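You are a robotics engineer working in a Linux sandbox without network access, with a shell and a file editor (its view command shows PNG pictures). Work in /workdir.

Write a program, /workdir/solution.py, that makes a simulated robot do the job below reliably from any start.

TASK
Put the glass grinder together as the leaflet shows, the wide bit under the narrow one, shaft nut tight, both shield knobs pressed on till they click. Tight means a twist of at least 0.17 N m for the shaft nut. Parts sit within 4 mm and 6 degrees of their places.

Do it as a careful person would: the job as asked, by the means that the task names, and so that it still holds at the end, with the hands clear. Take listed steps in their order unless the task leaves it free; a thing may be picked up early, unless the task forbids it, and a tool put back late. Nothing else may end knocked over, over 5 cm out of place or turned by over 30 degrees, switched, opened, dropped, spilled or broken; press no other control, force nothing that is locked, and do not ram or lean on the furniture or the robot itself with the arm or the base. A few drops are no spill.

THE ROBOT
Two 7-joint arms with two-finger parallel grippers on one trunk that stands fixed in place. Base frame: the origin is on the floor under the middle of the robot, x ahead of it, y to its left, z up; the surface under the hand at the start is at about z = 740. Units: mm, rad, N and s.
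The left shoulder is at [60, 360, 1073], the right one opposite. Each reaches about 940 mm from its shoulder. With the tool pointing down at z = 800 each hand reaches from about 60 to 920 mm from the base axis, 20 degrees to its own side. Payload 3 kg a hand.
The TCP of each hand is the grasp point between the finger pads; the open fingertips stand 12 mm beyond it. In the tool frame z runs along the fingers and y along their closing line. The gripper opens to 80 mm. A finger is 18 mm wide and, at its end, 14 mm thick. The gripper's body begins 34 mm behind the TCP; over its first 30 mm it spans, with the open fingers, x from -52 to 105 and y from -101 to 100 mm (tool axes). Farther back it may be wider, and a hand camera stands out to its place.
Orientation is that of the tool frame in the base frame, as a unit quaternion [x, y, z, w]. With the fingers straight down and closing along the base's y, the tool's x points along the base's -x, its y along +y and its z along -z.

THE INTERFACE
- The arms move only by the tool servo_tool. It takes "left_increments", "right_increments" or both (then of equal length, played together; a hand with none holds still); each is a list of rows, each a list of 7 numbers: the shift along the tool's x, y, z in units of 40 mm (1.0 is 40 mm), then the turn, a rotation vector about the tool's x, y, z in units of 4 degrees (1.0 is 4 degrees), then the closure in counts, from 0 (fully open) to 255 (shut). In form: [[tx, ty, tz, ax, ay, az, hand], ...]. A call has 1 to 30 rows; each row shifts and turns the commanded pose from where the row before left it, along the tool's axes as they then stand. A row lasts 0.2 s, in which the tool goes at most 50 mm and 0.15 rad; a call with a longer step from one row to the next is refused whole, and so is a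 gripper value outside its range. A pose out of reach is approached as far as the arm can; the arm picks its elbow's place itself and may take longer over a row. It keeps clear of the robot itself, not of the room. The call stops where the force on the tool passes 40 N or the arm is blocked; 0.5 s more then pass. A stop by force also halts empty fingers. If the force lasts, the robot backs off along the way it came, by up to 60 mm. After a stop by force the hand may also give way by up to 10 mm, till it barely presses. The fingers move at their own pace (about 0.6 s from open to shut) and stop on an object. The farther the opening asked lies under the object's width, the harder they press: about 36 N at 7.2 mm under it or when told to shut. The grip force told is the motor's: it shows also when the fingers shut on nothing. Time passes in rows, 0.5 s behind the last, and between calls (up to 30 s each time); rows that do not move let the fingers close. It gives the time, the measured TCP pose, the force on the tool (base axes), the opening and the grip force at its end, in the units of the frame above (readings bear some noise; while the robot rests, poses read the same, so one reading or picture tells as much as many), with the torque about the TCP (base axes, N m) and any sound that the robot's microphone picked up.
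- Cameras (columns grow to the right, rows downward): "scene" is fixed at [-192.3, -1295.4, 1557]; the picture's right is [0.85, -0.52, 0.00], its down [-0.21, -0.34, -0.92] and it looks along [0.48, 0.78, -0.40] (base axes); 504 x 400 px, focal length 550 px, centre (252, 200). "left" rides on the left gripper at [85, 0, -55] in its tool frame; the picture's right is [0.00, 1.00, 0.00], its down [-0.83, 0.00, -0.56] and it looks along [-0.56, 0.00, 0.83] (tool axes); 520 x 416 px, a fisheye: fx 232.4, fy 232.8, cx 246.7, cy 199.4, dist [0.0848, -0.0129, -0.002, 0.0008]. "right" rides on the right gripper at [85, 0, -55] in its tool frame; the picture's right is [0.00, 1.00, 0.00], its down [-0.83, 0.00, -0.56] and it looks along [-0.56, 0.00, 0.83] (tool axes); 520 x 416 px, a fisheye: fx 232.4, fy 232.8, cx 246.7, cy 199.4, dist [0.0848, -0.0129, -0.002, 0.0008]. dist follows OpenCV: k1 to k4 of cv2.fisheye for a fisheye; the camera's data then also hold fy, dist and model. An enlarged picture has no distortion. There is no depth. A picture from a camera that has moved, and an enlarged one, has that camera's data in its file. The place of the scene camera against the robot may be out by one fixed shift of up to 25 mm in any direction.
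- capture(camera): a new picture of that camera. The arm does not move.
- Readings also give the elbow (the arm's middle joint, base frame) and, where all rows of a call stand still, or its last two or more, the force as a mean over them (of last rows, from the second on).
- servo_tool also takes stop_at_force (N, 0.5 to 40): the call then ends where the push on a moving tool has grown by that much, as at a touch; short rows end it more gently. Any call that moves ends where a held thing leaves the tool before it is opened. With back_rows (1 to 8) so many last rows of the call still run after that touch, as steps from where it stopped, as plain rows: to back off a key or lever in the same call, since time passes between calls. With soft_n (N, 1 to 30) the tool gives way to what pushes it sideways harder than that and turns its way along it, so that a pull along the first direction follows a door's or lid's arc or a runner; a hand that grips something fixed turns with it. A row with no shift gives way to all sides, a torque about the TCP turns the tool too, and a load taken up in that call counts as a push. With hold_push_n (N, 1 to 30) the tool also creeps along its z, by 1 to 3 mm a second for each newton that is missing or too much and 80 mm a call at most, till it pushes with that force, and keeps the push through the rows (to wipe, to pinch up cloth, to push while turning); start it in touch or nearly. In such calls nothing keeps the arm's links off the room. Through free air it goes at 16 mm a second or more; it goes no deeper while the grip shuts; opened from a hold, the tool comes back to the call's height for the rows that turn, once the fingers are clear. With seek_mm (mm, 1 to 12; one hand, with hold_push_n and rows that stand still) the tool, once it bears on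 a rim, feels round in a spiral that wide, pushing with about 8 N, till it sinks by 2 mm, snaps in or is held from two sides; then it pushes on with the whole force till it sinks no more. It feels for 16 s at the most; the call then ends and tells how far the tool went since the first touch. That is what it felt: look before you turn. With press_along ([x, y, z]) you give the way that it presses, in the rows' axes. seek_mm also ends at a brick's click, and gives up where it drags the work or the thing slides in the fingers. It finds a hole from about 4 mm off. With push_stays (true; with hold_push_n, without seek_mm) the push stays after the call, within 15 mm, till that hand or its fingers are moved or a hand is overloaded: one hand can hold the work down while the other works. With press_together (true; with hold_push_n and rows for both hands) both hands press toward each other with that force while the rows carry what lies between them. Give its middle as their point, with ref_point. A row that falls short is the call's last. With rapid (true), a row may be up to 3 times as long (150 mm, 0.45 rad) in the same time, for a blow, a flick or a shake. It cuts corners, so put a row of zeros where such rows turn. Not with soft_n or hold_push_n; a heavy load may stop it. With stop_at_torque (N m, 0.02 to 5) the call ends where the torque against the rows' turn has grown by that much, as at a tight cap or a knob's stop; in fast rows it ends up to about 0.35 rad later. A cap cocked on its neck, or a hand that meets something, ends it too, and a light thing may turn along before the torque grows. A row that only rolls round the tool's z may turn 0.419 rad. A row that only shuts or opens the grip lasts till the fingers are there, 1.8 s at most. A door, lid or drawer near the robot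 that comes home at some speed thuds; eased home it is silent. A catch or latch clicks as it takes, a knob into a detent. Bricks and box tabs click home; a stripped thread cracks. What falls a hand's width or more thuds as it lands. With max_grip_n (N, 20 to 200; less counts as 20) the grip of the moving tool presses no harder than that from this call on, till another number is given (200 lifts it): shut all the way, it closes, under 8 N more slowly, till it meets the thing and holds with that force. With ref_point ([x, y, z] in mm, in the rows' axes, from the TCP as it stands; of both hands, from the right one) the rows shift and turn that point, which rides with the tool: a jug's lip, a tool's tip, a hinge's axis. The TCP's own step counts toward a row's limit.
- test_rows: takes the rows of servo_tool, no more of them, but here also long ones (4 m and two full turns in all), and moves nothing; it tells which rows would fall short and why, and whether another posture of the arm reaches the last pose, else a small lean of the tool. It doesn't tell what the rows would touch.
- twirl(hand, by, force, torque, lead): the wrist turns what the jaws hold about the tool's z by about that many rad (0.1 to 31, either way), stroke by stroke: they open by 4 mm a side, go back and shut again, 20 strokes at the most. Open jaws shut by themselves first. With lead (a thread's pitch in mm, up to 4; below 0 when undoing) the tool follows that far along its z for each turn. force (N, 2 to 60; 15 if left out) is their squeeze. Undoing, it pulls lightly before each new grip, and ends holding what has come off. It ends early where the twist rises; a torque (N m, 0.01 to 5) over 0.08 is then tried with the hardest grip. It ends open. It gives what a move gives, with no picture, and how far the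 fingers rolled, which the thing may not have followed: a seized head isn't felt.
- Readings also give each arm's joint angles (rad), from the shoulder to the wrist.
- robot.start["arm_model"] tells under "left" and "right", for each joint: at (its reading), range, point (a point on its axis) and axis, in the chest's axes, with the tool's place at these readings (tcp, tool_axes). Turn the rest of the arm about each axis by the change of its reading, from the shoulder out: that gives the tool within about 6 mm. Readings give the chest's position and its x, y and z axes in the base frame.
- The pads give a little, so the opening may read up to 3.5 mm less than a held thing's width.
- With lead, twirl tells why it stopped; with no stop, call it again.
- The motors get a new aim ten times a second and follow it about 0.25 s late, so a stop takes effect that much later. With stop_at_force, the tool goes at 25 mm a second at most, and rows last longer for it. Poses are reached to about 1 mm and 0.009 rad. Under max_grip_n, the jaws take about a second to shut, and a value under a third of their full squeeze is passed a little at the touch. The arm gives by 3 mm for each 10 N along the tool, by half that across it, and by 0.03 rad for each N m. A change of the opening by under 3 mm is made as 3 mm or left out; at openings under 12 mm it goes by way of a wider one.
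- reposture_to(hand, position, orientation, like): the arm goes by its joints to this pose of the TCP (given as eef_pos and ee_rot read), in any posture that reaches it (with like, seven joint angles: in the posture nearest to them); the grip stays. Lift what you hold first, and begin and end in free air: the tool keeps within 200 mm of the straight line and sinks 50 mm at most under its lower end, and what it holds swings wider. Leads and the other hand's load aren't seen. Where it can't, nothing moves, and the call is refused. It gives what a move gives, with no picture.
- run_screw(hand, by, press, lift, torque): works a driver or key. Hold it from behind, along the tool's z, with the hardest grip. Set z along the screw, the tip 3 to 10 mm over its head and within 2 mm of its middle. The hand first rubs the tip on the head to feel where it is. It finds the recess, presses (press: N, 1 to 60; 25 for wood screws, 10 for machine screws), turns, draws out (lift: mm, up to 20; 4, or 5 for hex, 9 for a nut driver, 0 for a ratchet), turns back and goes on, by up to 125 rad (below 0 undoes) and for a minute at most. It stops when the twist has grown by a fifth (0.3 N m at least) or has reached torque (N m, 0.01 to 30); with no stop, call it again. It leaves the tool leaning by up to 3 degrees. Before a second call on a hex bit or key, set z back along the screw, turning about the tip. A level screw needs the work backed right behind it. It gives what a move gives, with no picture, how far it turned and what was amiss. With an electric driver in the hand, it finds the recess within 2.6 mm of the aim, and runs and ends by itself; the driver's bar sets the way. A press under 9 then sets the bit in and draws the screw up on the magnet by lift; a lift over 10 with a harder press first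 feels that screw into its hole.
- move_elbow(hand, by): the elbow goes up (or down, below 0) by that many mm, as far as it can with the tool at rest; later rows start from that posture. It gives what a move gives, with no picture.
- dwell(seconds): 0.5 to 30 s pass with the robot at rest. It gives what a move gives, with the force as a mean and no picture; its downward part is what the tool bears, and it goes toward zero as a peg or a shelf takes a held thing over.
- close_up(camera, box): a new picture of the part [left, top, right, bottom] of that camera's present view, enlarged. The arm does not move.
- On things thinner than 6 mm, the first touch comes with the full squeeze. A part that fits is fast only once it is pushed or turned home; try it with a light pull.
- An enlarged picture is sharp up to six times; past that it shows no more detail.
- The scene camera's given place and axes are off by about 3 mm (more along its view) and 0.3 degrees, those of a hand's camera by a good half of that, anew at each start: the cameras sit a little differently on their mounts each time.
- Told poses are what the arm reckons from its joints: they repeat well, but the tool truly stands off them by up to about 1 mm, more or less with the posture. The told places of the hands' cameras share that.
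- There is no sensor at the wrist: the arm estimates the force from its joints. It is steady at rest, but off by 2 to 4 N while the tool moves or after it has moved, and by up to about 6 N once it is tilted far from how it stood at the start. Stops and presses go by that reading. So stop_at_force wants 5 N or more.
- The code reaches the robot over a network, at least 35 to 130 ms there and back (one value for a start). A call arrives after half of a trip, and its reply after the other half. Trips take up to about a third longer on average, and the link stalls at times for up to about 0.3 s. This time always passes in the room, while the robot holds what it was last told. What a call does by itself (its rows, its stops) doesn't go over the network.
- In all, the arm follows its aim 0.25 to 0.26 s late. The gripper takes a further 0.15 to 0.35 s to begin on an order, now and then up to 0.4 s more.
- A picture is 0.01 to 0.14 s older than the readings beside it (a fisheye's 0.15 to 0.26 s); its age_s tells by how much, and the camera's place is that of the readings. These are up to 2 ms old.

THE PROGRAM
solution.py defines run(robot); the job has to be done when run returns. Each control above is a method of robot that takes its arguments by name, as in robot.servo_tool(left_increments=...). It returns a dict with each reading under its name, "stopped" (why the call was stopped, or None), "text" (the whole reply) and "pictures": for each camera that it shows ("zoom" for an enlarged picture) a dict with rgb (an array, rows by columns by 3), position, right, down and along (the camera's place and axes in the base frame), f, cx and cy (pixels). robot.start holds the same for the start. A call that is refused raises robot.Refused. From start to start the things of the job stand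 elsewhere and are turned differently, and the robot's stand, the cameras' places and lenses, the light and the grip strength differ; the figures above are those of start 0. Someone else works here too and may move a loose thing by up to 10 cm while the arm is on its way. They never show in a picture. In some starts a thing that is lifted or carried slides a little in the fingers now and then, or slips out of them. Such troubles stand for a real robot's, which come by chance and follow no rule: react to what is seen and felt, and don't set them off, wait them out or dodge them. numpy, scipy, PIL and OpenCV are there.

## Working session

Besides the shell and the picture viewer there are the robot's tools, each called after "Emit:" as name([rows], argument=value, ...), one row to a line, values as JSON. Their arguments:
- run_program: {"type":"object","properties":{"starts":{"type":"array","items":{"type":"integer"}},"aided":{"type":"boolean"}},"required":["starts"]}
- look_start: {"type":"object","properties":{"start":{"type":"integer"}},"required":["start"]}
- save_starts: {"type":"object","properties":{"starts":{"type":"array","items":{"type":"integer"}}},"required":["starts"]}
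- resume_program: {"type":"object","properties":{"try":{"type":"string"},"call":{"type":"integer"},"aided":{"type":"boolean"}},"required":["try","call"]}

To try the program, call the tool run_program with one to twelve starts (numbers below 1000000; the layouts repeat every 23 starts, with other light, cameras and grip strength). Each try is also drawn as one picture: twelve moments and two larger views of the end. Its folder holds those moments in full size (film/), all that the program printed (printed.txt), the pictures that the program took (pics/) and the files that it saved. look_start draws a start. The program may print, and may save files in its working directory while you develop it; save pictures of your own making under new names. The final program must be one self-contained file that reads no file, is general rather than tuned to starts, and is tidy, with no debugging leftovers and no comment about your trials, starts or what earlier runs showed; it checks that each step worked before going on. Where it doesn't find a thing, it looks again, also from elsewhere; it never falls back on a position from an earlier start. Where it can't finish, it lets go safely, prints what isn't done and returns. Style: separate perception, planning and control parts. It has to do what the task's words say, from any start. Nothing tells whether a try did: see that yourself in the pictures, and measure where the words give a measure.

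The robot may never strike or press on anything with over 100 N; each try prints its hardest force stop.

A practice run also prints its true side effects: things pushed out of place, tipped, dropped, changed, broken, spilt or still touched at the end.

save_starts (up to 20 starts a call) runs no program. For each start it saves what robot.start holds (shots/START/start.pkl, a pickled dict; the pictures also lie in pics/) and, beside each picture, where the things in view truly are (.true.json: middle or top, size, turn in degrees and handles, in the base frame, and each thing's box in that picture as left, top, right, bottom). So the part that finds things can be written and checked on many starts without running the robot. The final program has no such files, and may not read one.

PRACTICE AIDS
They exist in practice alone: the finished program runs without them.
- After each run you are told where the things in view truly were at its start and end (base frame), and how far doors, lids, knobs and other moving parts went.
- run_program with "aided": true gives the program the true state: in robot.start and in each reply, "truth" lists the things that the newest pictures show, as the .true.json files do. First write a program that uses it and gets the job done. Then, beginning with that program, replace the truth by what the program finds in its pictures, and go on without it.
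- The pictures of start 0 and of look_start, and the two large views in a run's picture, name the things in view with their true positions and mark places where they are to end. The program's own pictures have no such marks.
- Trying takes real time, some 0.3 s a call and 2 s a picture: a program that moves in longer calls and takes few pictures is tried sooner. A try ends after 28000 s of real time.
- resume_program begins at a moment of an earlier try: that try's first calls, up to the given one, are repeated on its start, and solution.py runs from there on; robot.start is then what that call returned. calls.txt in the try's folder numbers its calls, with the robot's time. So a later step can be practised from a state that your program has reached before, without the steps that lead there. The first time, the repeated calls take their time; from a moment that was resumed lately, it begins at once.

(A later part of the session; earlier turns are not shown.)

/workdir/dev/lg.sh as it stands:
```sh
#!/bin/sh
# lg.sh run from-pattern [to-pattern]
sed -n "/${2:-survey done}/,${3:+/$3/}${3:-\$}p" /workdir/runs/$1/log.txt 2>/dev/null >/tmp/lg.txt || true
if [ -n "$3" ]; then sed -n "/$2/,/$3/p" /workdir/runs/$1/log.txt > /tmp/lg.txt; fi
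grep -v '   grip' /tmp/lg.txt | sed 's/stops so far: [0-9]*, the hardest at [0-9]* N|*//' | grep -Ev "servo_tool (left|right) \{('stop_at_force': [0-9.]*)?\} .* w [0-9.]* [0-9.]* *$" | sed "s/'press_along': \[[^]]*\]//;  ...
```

```bash
cd /workdir && sed -n 1,318p src/geom.py
```

```text
import contextlib
import functools
import itertools
import math
import re
from dataclasses import dataclass, field, replace

import cv2
import numpy as np
from scipy.spatial import ConvexHull
from scipy.spatial.transform import Rotation

# ======================================================================
# GEOMETRY: poses are 4 x 4 matrices in mm; angles are in degrees
# ======================================================================

cv2.setNumThreads(1)
X, Y, Z = np.eye(3)
SAME = np.eye(4)
SIDES = (-1, 1)


def shift(x=0.0, y=0.0, z=0.0):
    pose = SAME.copy()
    pose[:3, 3] = x, y, z
    return pose


def turn(axis, degrees):
    pose = SAME.copy()
    pose[:3, :3] = cv2.Rodrigues(np.asarray(axis, float) * math.radians(degrees))[0]
    return pose


def frame(rotation, origin):
    pose = SAME.copy()
    pose[:3, :3], pose[:3, 3] = rotation, origin
    return pose


def inverse(pose):
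    return np.linalg.inv(pose)


def moved(pose, offset):
    return frame(pose[:3, :3], pose[:3, 3] + offset)


def carry(pose, points):
    return np.asarray(points, float) @ pose[:3, :3].T + pose[:3, 3]


def dot(a, b):
    return np.einsum("...i,...i", a, b)


def cross(a, b):
    return a[..., [1, 2, 0]] * b[..., [2, 0, 1]] - a[..., [2, 0, 1]] * b[..., [1, 2, 0]]


def unit(vectors):
    vectors = np.asarray(vectors, float)
    return vectors / (np.sqrt(dot(vectors, vectors))[..., None] + 1e-12)


def length(vector):
    return math.hypot(*vector)


def rotvec(rotation):
    return Rotation.from_matrix(rotation).as_rotvec()


def nudged(pose, step, about):
    """The pose shifted by step[:3] and turned by the rotation vector step[3:] about a point."""
    rotation = cv2.Rodrigues(np.asarray(step[3:], float))[0]
    return frame(rotation @ pose[:3, :3], about + rotation @ (pose[:3, 3] - about) + step[:3])


def angle_of(cosine):
    return math.degrees(math.acos(min(max(cosine, -1.0), 1.0)))


def angle_between(a, b):
    return angle_of(np.dot(a, b) / (length(a) * length(b) + 1e-12))


def gap(a, b):
    """Distance and angle between two poses."""
    return length(a[:3, 3] - b[:3, 3]), angle_of(((a[:3, :3] * b[:3, :3]).sum() - 1) / 2)


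def between(a, b, share):
    rotation = a[:3, :3] @ cv2.Rodrigues(rotvec(a[:3, :3].T @ b[:3, :3]) * share)[0]
    return frame(rotation, a[:3, 3] + share * (b[:3, 3] - a[:3, 3]))


def heading(vector):
    return math.degrees(math.atan2(vector[1], vector[0]))


def flat_pose(x, y, z, yaw):
    return shift(x, y, z) @ turn(Z, yaw)


def levelled(pose, z):
    return flat_pose(*pose[:2, 3], z, heading(pose[:3, 0]))


def ring(count):
    """Level unit vectors, evenly spread."""
    angles = (np.arange(count) + 0.5) * 2 * math.pi / count
    return np.stack([np.cos(angles), np.sin(angles), 0 * angles], 1)


class Shape:
    """A rigid body of boxes and turned pieces: its edges for the cameras, its bulk for the planner."""

    def __init__(self, spacing, is_clear=False):
        self.spacing, self.is_clear = spacing, is_clear
        self.boxes = np.zeros((0, 2, 3))
        self.rods = np.zeros((0, 5))
        self.skin = np.zeros((0, 3))
        # Edge samples: point, tangent, the two face normals, radius, side of a round flank, weight.
        self.edges = np.zeros((0, 15))

    def _add_edges(self, points, tangent, first, second, radius=0.0, side=0.0, weight=1.0):
        rows = np.zeros((len(points), 15))
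        rows[:, 0:3], rows[:, 3:6], rows[:, 6:9], rows[:, 9:12] = points, tangent, first, second
        rows[:, 12:] = radius, side, weight
        if weight > 0:
            self.edges = np.vstack([self.edges, rows])

    def line(self, a, b, first, second, radius=0.0, side=0.0, weight=1.0):
        """A straight edge between two faces with the given normals."""
        way = np.subtract(b, a)
        count = max(2, round(length(way) / self.spacing))
        points = a + np.outer((np.arange(count) + 0.5) / count, way)
        self._add_edges(points, unit(way), first, second, radius, side, weight)
        return self

    def circle(self, radius, z, first=(0, 1), second=(-1, 0), at=(0, 0), weight=1.0):
        """A round edge between two faces, whose normals are given as (outward, upward)."""
        out = ring(max(12, round(2 * math.pi * radius / self.spacing)))
        self._add_edges(out * radius + (*at, z), np.cross(Z, out), out * first[0] + Z * first[1],
                        out * second[0] + Z * second[1], weight=weight)
        return self

    def box(self, xs, ys, zs, rounding=0.0, weight=1.0, foot=0.5):
        """A box between the given bounds; foot weighs the edges on which it stands."""
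        bounds = np.sort(np.array([xs, ys, zs], float), axis=1).T
        self.boxes = np.vstack([self.boxes, [bounds]])
        for axis, si, sj in itertools.product(range(3), (0, 1), (0, 1)):
            i, j = (axis + 1) % 3, (axis + 2) % 3
            first, second = np.eye(3)[i] * (2 * si - 1), np.eye(3)[j] * (2 * sj - 1)
            a, b = ends = bounds.copy()
            ends[:, i], ends[:, j] = bounds[si, i], bounds[sj, j]
            self.skin = np.vstack([self.skin, np.linspace(a, b, math.ceil(length(b - a) / (2 * self.spacing)) + 1)])
            inward, along = -rounding * (first + second), rounding * np.eye(3)[axis]
            share = foot if first[2] + second[2] < 0 else 1.0
            self.line(a + inward + along, b + inward - along, first, second, rounding, 0, weight * share)
        return self

    def turned(self, profile, at=(0, 0), weight=1.0, foot=0.5):
        """A body of revolution; the profile of (radius, z) runs outward, upward and then inward."""
        profile = np.array(profile, float)
        steps = np.diff(profile, axis=0)
        normals = unit(np.stack([steps[:, 1], -steps[:, 0]], 1))
        for k in range(1, len(profile) - 1):
            share = foot if profile[k, 1] == profile[:, 1].min() else 1.0
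            if np.cross((*steps[k - 1], 0), (*steps[k], 0))[2] < 0:
                share *= 0.5
            self.circle(*profile[k], normals[k - 1], normals[k], at, weight * share)
        for (r0, z0), (r1, z1) in zip(profile[:-1], profile[1:]):
            if z1 <= z0:
                continue
            self.rods = np.vstack([self.rods, [*at, min(r0, r1), z0, z1]])
            for side in (-1, 1) if r0 == r1 else ():
                self.line((*at, z0), (*at, z1), 0, 0, r0, side, weight)
            for radius, z in np.linspace((r0, z0), (r1, z1), math.ceil((z1 - z0) / (6 * self.spacing)) + 1):
                self.skin = np.vstack([self.skin, ring(16) * radius + (*at, z)])
        return self

    def joined(self, other, offset):
        """Adds another body, shifted."""
        self.boxes = np.vstack([self.boxes, other.boxes + offset])
        self.rods = np.vstack([self.rods, other.rods + (*offset[:2], 0, offset[2], offset[2])])
        self.skin = np.vstack([self.skin, other.skin + offset])
        self.edges = np.vstack([self.edges, other.edges + (*offset, *[0] * 12)])
        return self

    def bounds(self):
        return np.array([self.skin.min(0), self.skin.max(0)])

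    def centre(self):
        return self.bounds.mean(0)

    def radius(self):
        return length(self.bounds[1] - self.bounds[0]) / 2

    def corners(self):
        """The corners of its convex hull."""
        return self.skin[ConvexHull(self.skin).vertices]

    def cases(self):
        """The bounds of its boxes and of its rods."""
        radii = self.rods[:, 2:3]
        low, high = (np.hstack([self.rods[:, :2] + side * radii, self.rods[:, end, None]]) for side, end in ((-1, 3), (1, 4)))
        return np.vstack([self.boxes, np.stack([low, high], 1)])

    def pieces(self):
        """The eight corners of each of these cases."""
        picks = np.array(list(itertools.product((0, 1), repeat=3)))
        return self.cases[:, picks, np.arange(3)]

    def extent(self, pose):
        """The middle and the half sizes of an upright box around the body in a pose."""
        return np.array([carry(pose, self.centre), abs(pose[:3, :3]) @ (self.bounds[1] - self.centre)])

    def distance(self, points, margin=np.inf):
        """How far each point (own frame) is from the body, up to a margin; negative inside."""
        near = ((self.cases[:, 0] < points.max(0) + margin) & (self.cases[:, 1] > points.min(0) - margin)).all(1)
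        boxes, rods = self.boxes[near[:len(self.boxes)]], self.rods[near[len(self.boxes):]]
        x, y, z = points.T[:, None]
        gaps, least = [], np.full(len(points), margin)
        if len(boxes):
            low, high = boxes.transpose(1, 2, 0)[..., None]
            gaps.append([np.maximum(low[k] - values, values - high[k]) for k, values in enumerate((x, y, z))])
        if len(rods):
            u, v, radius, low, high = rods.T[..., None]
            gaps.append([np.sqrt((x - u) ** 2 + (y - v) ** 2) - radius, np.maximum(low - z, z - high)])
        for beyond in gaps:
            outside = np.sqrt(sum(np.maximum(each, 0) ** 2 for each in beyond))
            least = np.minimum(least, (outside + np.minimum(functools.reduce(np.maximum, beyond), 0)).min(0))
        return least

    def near(self, points, margin):
        """Those of the points (own frame) that lie within a margin of its bounds."""
        inside = abs(points - self.centre) < self.bounds[1] - self.centre + margin
        return points[inside[:, 0] & inside[:, 1] & inside[:, 2]]

    def crossings(self, starts, ways, near):
        """How far along each ray (own frame) it enters, and leaves, each of the chosen cases."""
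        boxes, rods = self.boxes[near[:len(self.boxes)]], self.rods[near[len(self.boxes):]]
        start, way = starts.T[:, None], (ways.T + 1e-9)[:, None]
        if len(boxes):
            a, b = ((boxes[:, end].T[..., None] + inset - start) / way for end, inset in ((0, 0.45), (1, -0.45)))
            yield np.minimum(a, b).max(0), np.maximum(a, b).min(0)
        if len(rods):
            u, v, radius, low, high = rods.T[..., None]
            x, y, slope = start[0] - u, start[1] - v, way[0] ** 2 + way[1] ** 2
            middle = -(x * way[0] + y * way[1]) / slope
            half = np.sqrt(np.maximum(middle ** 2 - (x * x + y * y - (radius - 0.3) ** 2) / slope, 0))
            a, b = (low - start[2]) / way[2], (high - start[2]) / way[2]
            yield np.maximum(middle - half, np.minimum(a, b)), np.minimum(middle + half, np.maximum(a, b))

    def hides(self, points, eye, lead=2.0):
        """For each point (own frame): does this body stand between it and the eye, the eye's own case left aside?"""
        hidden = np.zeros(len(points), bool)
        if not len(points):
            return hidden
        near = ((self.cases[:, 0] < np.maximum(points.max(0), eye))
                & (self.cases[:, 1] > np.minimum(points.min(0), eye))).all(1)
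        rays = eye - points
        far = np.sqrt(dot(rays, rays))
        for enter, leave in self.crossings(points, rays / far[:, None], near):
            hidden |= (np.maximum(enter, lead) < np.minimum(leave, far - 28)).any(0)
        return hidden

    def tops(self, pose, points):
        """How far above each point the top of the body in a pose is; minus infinity beside it."""
        crossings = self.crossings(carry(inverse(pose), points), pose[2:3, :3], np.ones(len(self.cases), bool))
        return np.max([np.where(enter < leave, leave, -np.inf).max(0) for enter, leave in crossings], axis=0)

    def squashed(self, axis, ratio):
        """Its edges alone, drawn together along an axis."""
        shape = Shape(self.spacing)
        shape.skin, shape.edges = self.skin, self.edges.copy()
        shape.edges[:, :3] -= (1 - ratio) * np.outer((self.edges[:, :3] - self.centre) @ axis, axis)
        shape.edges[:, 12] *= ratio
        return shape

    def outline(self, edges, eye):
        """Those of some edge samples that are in sight of the eye: points, outward ways, weights, which are contours."""
        look = unit(eye - edges[:, :3])
        first, second = dot(edges[:, 6:9], look), dot(edges[:, 9:12], look)
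        facing = (edges[:, 13] != 0) | (np.maximum(first, second) > 0.05)
        edges, look, contour = edges[facing], look[facing], np.minimum(first, second)[facing] < 0.05
        point, tangent, ridge = edges[:, :3], edges[:, 3:6], unit(edges[:, 6:9] + edges[:, 9:12])
        radius, side, weight = edges[:, 12:].T
        sideways = cross(tangent, look)
        slant = np.sqrt(dot(sideways, sideways)) + 1e-9
        sideways /= slant[:, None]
        outward = sideways * np.where(side != 0, side, np.where(dot(sideways, ridge) < 0, -1, 1))[:, None]
        sine = np.minimum(radius / (slant * length(eye - self.centre)), 1)[:, None]
        grazing = outward * np.sqrt(1 - sine ** 2) + cross(sideways, tangent) * sine
        point = point + radius[:, None] * np.where(contour[:, None], grazing, ridge)
        weight = weight * np.where(contour, 1.0, 0.6 / (1 + 2 * radius) ** 2) * np.minimum(3 * slant, 1)
        keep = np.flatnonzero(weight > 0.04)
        keep = keep[~self.hides(point[keep], eye)]
        return point[keep], outward[keep], weight[keep], contour[keep]


def clearance(shape, pose, other, other_pose, cap):
    """The gap between two bodies, up to cap; negative where they overlap."""
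    relative = inverse(pose) @ other_pose
    least = cap
    for body, points in ((shape, carry(relative, other.skin)), (other, carry(inverse(relative), shape.skin))):
        points = body.near(points, max(least, 0.0))
        if len(points):
            least = min(least, body.distance(points, max(least, 0.0)).min())
    return least
```

```bash
cd /workdir/dev && cat log.py e5.py | head -150; python3 d2.py 046_start23 4 +390 165 166 167 168 169 171 177 178
```

```text
import pickle,time,traceback,sys
np.set_printoptions(precision=2,suppress=True,linewidth=200)
TK={'grinder housing':HOUSING,'shaft seal':SEAL,'wide grinding bit':WIDE_BIT,'narrow grinding bit':NARROW_BIT,'wick sponge':SPONGE,'filler block':FILLER,'straight fence':FENCE,'wide splash guard':WIDE_GUARD,'narrow splash guard':NARROW_GUARD,'work grid':GRID,'eye shield':SHIELD,'water tray':TRAY,'shield post':POST}
DEV={'n':0,'calls':0,'t0':time.time(),'log':open('log.txt','w'),'truth':[],'clock':0,'w':None}
class DevCap(BaseException): pass
def log(*a):
    print('[%d c%d t%.0f]'%(DEV['n'],DEV['calls'],DEV['clock']),*a,file=DEV['log']);DEV['log'].flush()
def truth_err(kind,pose):
    c=carry(pose,kind.shape.centre)
    ts=[t for t in DEV['truth'] if TK.get(t['name']) is kind]
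    if not ts: return ''
    t=min(ts,key=lambda t:length(c-t['centre']))
    return 'err %s tr(yaw %s tilt %s)'%((c-t['centre']).round(1),t.get('yaw'),t.get('tilt'))
def desc(kind,pose):
    return '%s %s yaw %.1f tilt %.1f %s'%(kind.name,carry(pose,kind.shape.centre).round(1),heading(pose[:3,0]),angle_between(pose[:3,2],Z),truth_err(kind,pose))
_call=Link.call
def call(self,name,**k):
    DEV['calls']+=1
    if time.time()-DEV['t0']>DEV.get('cap',5000) or DEV.get('mish',0)>DEV.get('most',16): raise DevCap('dev cap')
    r=_call(self,name,**k)
    DEV['clock']=self.readings.get('clock',0)
    if r.get('truth') and name=='close_up': DEV['truth']=r['truth'] if isinstance(r['truth'],list) else r['truth']['things']
    if name not in ('close_up','dwell') and (name!='reposture_to' or r.get('stopped')):
        opts={a:b for a,b in k.items() if 'increments' not in a}
        h=k.get('hand') or ('left' if 'left_increments' in k else 'right')
        extra=[l for l in r['text'].split('\n') if not l.startswith(('left_','right_','chest','clock','left joints','right joints','stops so far'))]
        if set(opts)-{'stop_at_force'} or r.get('stopped') or extra:
            log('  ',name,h,opts,self.readings[h+'_eef_pos'],'F',self.readings[h+'_ft_force'],'w',self.readings[h+'_grip_width'],self.readings[h+'_finger_force'],'|'.join(extra)[:420])
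    return r
Link.call=call
_pic=Arm.picture
def picture(self,box):
    v=_pic(self,box);v.n=DEV['n']
    p=self.link.readings['pictures']['zoom']
    w=DEV['w']
    pickle.dump(dict(pic={k:(cv2.imencode('.png',x)[1] if k=='rgb' else x) for k,x in p.items()},pos=self.reading('eef_pos'),opening=self.opening,hand=self.name,mount=self.camera.mount,gain=self.camera.gain,truth=DEV['truth'],
        things=[(t.kind.name,t.pose) for t in w.scene.things],hold=[(a.name,a.load.kind.name,a.hold) for a in w.arms if a.load],call=DEV['calls']),open('v%03d.pkl'%DEV['n'],'wb'))
    DEV['n']+=1
    return v
Arm.picture=picture
def wrap(cls,name,after):
    f=getattr(cls,name) if not isinstance(cls,dict) else cls[name]
    def g(*a,**k):
        t=time.process_time();r=f(*a,**k);after(r,time.process_time()-t,*a);return r
    if isinstance(cls,dict): cls[name]=g
    else: setattr(cls,name,g)
_init=Scout.__init__
def init(self,robot):
    _init(self,robot);DEV['w']=self
    pickle.dump(dict({k:v for k,v in robot.start.items() if k!='pictures'},cams={h:{k:v for k,v in robot.start['pictures'][h].items() if k!='rgb'} for h in ('left','right')}),open('start.pkl','wb'))
Scout.__init__=init
def dump_scene(w,name):
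    pickle.dump(dict(things=[(t.kind.name,t.pose) for t in w.scene.things],high=w.scene.high,mounts=[a.camera.mount for a in w.arms],gains=[a.camera.gain for a in w.arms]),open(name,'wb'))
wrap(Scout,'examine',lambda r,dt,*a:log('examine',desc(r[0].kind,r[0].pose),'score %.2f'%r[1],'%.1fs'%dt))
wrap(Scout,'find',lambda r,dt,s,k,*a:r or log('NOT FOUND',k.name))
import resource
wrap(Scout,'survey',lambda r,dt,w:(dump_scene(w,'scene.pkl'),log('survey done cpu %.0f real %.0f'%(dt,time.time()-DEV['t0']))))
wrap(Arm,'calibrate',lambda r,dt,a:log('calib',a.camera.mount[:3,3]-NOMINAL_MOUNT[:3,3]))
wrap(Scout,'measure_housing',lambda r,dt,w,m:log('housing',desc(HOUSING,m[0].pose)))
wrap(Scout,'measure_loads',lambda r,dt,w,m:[log('load',desc(t.kind,t.pose)) for t in m[1:]])

def dump_state(w,name,**k):
    pickle.dump(dict(things=[(t.kind.name,t.pose) for t in w.scene.things],high=w.scene.high,mounts=[a.camera.mount for a in w.arms],
      readings={a:b for a,b in w.link.readings.items() if a not in ('pictures','truth')},loads=[(w.scene.things.index(a.load),a.hold) if a.load else None for a in w.arms],**k),open(name,'wb'))
def _fp(r,dt,arm,target,space):
    if r is None:
        n='nopath%d.pkl'%DEV['calls'];dump_state(DEV['w'],n,arm=arm.name,target=target);log('NO PATH',n,arm.name,target[:3,3],'%.1fs'%dt)
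    elif dt>3: log('slow path %.1f'%dt)
wrap(globals(),'find_path',_fp)
_mi=Mishap.__init__
def mi(self,*a): Exception.__init__(self,*a);log('MISHAP',*a)
Mishap.__init__=mi

def dump_job(w,name):
    dump_state(w,name,gains=[a.camera.gain for a in w.arms],closures=[a.closure for a in w.arms],secured=[w.steps.index(s) for s in w.secured],
       placed=[(w.steps.index(s),w.scene.things.index(t)) for s,t in w.placed.items()],calls=DEV['calls'],n=DEV['n'])
def resumed(robot,folder,name):
    d=pickle.load(open(folder+'/'+name,'rb'))
    st=pickle.load(open(folder+'/start.pkl','rb'));st.update(d['readings'])
    st.update({k:v for k,v in robot.start.items() if k!='pictures'})
    class R:
        start=st
        def __getattr__(s,n): return getattr(robot,n)
    st['pictures']={h:dict(p,rgb=np.zeros((416,520,3))) for h,p in st['cams'].items()}
    w=Job(R());KN={k.name:k for k in globals().values() if isinstance(k,Kind)}
    for k,T in d['things']: w.scene.add(KN[k],frame(Rotation.from_matrix(T[:3,:3]).as_matrix(),T[:3,3]))
    w.secured={w.steps[s] for s in d.get('secured',[s for s,t in d['placed']])}
    w.scene.high=d['high'];stand_walls(w.scene)
    for t in w.scene.of_kind(LEAFLET): w.scene.fixtures.append(leaflet_stand(t))
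    for a,m,g,c in zip(w.arms,d['mounts'],d['gains'],d['closures']): a.camera.mount,a.camera.gain,a.closure=m,g,c
    for s,t in d['placed']: w.placed[w.steps[s]]=w.scene.things[t]
    for s,t in w.placed.items():
        if 'secured' not in d: t.pose=w.housing.pose@s.seat
    for a,l in zip(w.arms,d['loads']):
        if l:
            a.load,a.hold=w.scene.things[l[0]],l[1];a.grasp=Grasp(a.load.kind,inverse(a.hold),min(a.load.kind.pinches,key=lambda p:abs(p.width-a.opening-1)))
    DEV['calls']=d['calls'];DEV['n']=d['n'];w.at=name[5:7]
    return w
def rel(w,pose):
    T=inverse(w.housing.pose)@pose
    return 'inH %s'%(T[:3,3].round(1),)
def tl(tool): 
    l,y=lean_and_yaw(tool);return '%s yaw %.0f lean %.0f'%(tool[:3,3].round(),y,np.degrees(length(l)))
def before(cls,name,fn):
    f=getattr(cls,name)
    def g(*a,**k): fn(*a);return f(*a,**k)
    setattr(cls,name,g)
def _do(w,step):
    if w.is_done(step): return
    n='state%02d_%d.pkl'%(w.steps.index(step),DEV['calls']);dump_job(w,n);log('=====',step.name,n,'cpu %.0f real %.0f'%(time.process_time(),time.time()-DEV['t0']))
before(Job,'do',_do)
before(Job,'clear_the_way',lambda w:(dump_job(w,'stateCC_%d.pkl'%DEV['calls']),log('===== clear')))
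wrap(globals(),'plan_room',lambda r,dt,arms,th,*a:log('room for',th.kind.name,r and (r[0][0].kind.name,r[1],[t.kind.name for t in r[2]]),'%.1fs'%dt))
wrap(globals(),'plan_route',lambda r,dt,arms,th,*a:(r is None or sys._getframe(3).f_code.co_name!='first_stranded') and log('route',th.kind.name,th.centre.round(),r and ('%.1f'%r.cost,r.pick.arm.name,tl(r.pick.tool),'rest '+tl(r.rest.tool) if r.rest else 'handover' if r.take else 'drag '+tl(r.drag.tool) if r.drag else 'direct '+tl(r.place.tool)),'%.1fs'%dt))
wrap(globals(),'plan_regrip',lambda r,dt,*a:log('regrip',r and (r.arm.name,tl(r.tool)),'%.1fs'%dt))
wrap(globals(),'find_seated',lambda r,dt,step,seat,views,*a:log('   SEATED',np.round(DEV['w'].offset(step,r[0]),1),'s %.2f'%r[1],true_offset(DEV['w'],step),[v.n for v in views]))
def true_offset(w,step):
    hs=[t for t in DEV['truth'] if t['name']=='grinder housing'];ts=[t for t in DEV['truth'] if TK.get(t['name']) is step.kind]
    if not hs or not ts: return ''
    H=flat_pose(*hs[0]['centre'],heading(w.housing.pose[:3,0]))@shift(*-HOUSING.shape.centre);c=carry(H@step.seat,step.kind.shape.centre)
    t=min(ts,key=lambda t:length(c-t['centre']));return 'TRUE off %s tilt %s'%((t['centre']-c).round(),t['tilt'])
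def dv(a,b,c): return (deviation(a,b,c)*[1,1,1,57.3,57.3,57.3]).round(1)
wrap(globals(),'refit',lambda r,dt,k,p,views,*a:log('   refit',desc(k,r[0]),'d',dv(r[0],p,k.shape.centre),'s %.2f'%r[1],[v.n for v in views]) if sys._getframe(2).f_code.co_name not in ('find_held','find_seated','measure_loads','find_near') else None)
wrap(globals(),'find_held',lambda r,dt,k,hold,tool,sq,views,*a:log('   held',k.name,'d(tool)',dv(inverse(tool)@r,hold,k.shape.centre),truth_err(k,r),[v.n for v in views],'%.1fs'%dt))
wrap(globals(),'refit_group',lambda r,dt,sc,m,views,start,*a:log('   group',m[0].kind.name,'d',dv(m[0].pose,start,m[0].kind.shape.centre),truth_err(m[0].kind,m[0].pose),'s %.2f'%r,[v.n for v in views],'%.1fs'%dt))
before(Job,'recover',lambda w:(DEV.update(mish=DEV.get('mish',0)+1),isinstance(sys.exc_info()[1],Mishap) or log('BUG',traceback.format_exc()[-1500:])))
wrap(globals(),'find_swing',lambda r,dt,arm,sp:log('SWING',arm.name,arm.joints,len(r),'%.1fs'%dt))
wrap(Handler,'lower',lambda r,dt,*a:log('   lowered, left %.1f'%r))
before(Arm,'check_grip',lambda a:log('   grip',a.opening,a.reading('finger_force')))
wrap(globals(),'find_near',lambda r,dt,k,p,views,*a:log('   near',desc(k,r[0]),'d',dv(r[0],p,k.shape.centre),'s %.2f'%r[1],[v.n for v in views]))
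RESUME=None
def run(robot):
    try:
        w=resumed(robot,*RESUME) if RESUME else Job(robot)
        if not RESUME: w.persist('survey',w.survey)
        if not RESUME or w.at=='CC': w.persist('clear',w.clear_the_way)
        for step in w.steps:
            if not w.do(step) and step not in w.placed:
                log('FAILED',step.name);dump_job(w,'failed%02d_%d.pkl'%(w.steps.index(step),DEV['calls']));break
        w.persist('leave',w.leave)
        log('not done:',[s.name for s in w.steps if not w.is_done(s)]);dump_job(w,'end.pkl')
    except BaseException: log(traceback.format_exc());print('EXC',traceback.format_exc()[-300:])
    log('END cpu %.0f real %.0f mem %d'%(time.process_time(),time.time()-DEV['t0'],resource.getrusage(0).ru_maxrss/1000))
```

View /tmp/m.png

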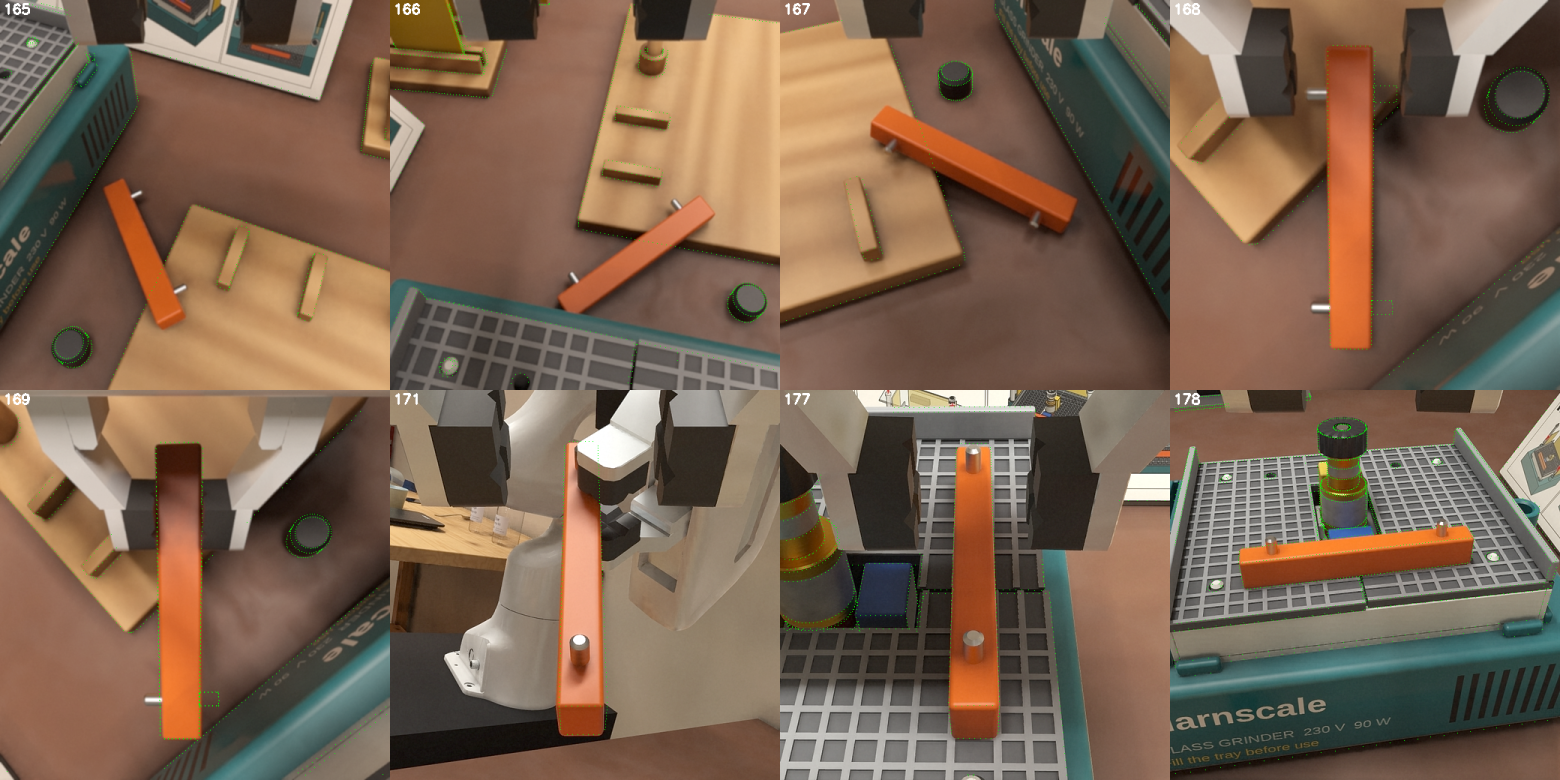

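```bash
cd /workdir/dev && W=175 ./lg.sh 046_start23 state09 state10 | head -60
```

```text
[163 c808 t1421] ===== fence state09_808.pkl cpu 82 real 1106
[163 c808 t1421] route fence [700. 12. 760.] ('2.4', 'left', '[662. -1. 784.] yaw 19 lean 10', 'direct [620. 134. 860.] yaw -1 lean 0') 2.2s
[164 c813 t1430] near fence [699.9 12.5 760.1] yaw -161.1 tilt 10.4 err [-0.1 -0.5 1.1] d [-0. 0.2 -0.3 0.1 0.1 0.2] s 0.95 [163]
[165 c827 t1446] held fence d(tool) [0. 0.2 0. -0.6 0. -0.1] err [0.5 0.1 0.3] [164]
[165 c827 t1446] route fence [700. 13. 807.] ('0.0', 'left', '[661. -1. 831.] yaw 19 lean 11', 'direct [620. 134. 860.] yaw -1 lean 1')
[165 c828 t1448] left {} [660.7, -0.1, 885.1] F [-0.3, 0.9, 0.7] w 0.0 30.2 stop 6: the held thing left the tool
[165 c830 t1450] MISHAP the fence is not in the fingers
[168 c841 t1472] examine fence [661.1 41.1 755.3] yaw 43.7 tilt 78.5 err [-5.9 5.1 -1.7] score 0.58 9.4s
[168 c841 t1472] route fence [661. 41. 755.] ('8.1', 'left', '[641. 19. 772.] yaw -131 lean 38', 'handover') 2.4s
[169 c848 t1490] near fence [661.2 41. 755.5] yaw 44.1 tilt 78.5 err [-5.8 5. -1.5] d [0.1 -0.1 0.2 -0. 0. 0.4] s 0.73 [168]
[170 c862 t1506] held fence d(tool) [-0. -0.4 -0. 0.7 -0. -0.5] err [-6.7 5.2 -0.8] [169]
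[170 c862 t1506] route fence [661. 41. 803.] ('4.2', 'left', '[641. 19. 820.] yaw -131 lean 38', 'handover') 0.8s
[171 c870 t1521] held fence d(tool) [0. 0.2 0. -0. -0. 0. ] err [-3.5 4.5 -5.1] [170]
[172 c874 t1529] refit fence [592.4 0.5 1054.9] yaw -27.4 tilt 39.2 err [-3.6 4.5 -5.1] d [-0. -0. -0. 0.1 0.2 -0.8] s 0.77 [171]
[173 c883 t1542] held fence d(tool) [0. -0.1 0. 0.4 0. 0. ] err [-3.5 4.6 -5. ] [172]
[173 c883 t1542] route fence [593. 1. 1055.] ('0.9', 'right', '[623. -19. 1042.] yaw 147 lean 39', 'direct [627. 134. 855.] yaw -1 lean 0')
[174 c889 t1559] group housing d [-0.1 -0.8 0.6 -0.1 -0.1 -0.1] err [0.5 -0.7 0.6] s 0.68 [173]
[175 c890 t1559] held fence d(tool) [0. -0. 0. 0. 0. 0.] err [1.3 0.1 -7.6] [174]
[176 c895 t1571] held fence d(tool) [0.7 -0. -0.7 0. -0.4 0. ] err [0.5 0.1 -6.8] [175]
[177 c899 t1575] held fence d(tool) [0. -0. 0. 0.1 0. 0.1] err [0.1 0.2 -6.8] [176]
[177 c899 t1575] group housing d [-0.1 0.1 0.1 -0. -0. 0.1] err [0.4 -0.6 0.7] s 0.63 [173, 176]
[177 c899 t1575] refit work grid [618.9 185.1 843.1] yaw 178.9 tilt 0.2 err [-0.1 0.1 1.1] d [-0.6 -0.6 0. -0. -0. -0. ] s 0.72 [173, 176]
[177 c899 t1575] refit work grid [710. 184.3 843.3] yaw -1.6 tilt 0.1 err [-0. 0.3 1.3] d [0.3 0.4 0. 0. 0. -0.4] s 0.42 [173, 176]
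[177 c907 t1585] lowered, left 0.2
[179 c915 t1596] SEATED [0.2 -0.3] s 0.87 TRUE off [0. -0. 8.] tilt 180 [177, 178]
[179 c915 t1596] ===== wide guard state10_915.pkl cpu 99 real 1238
```

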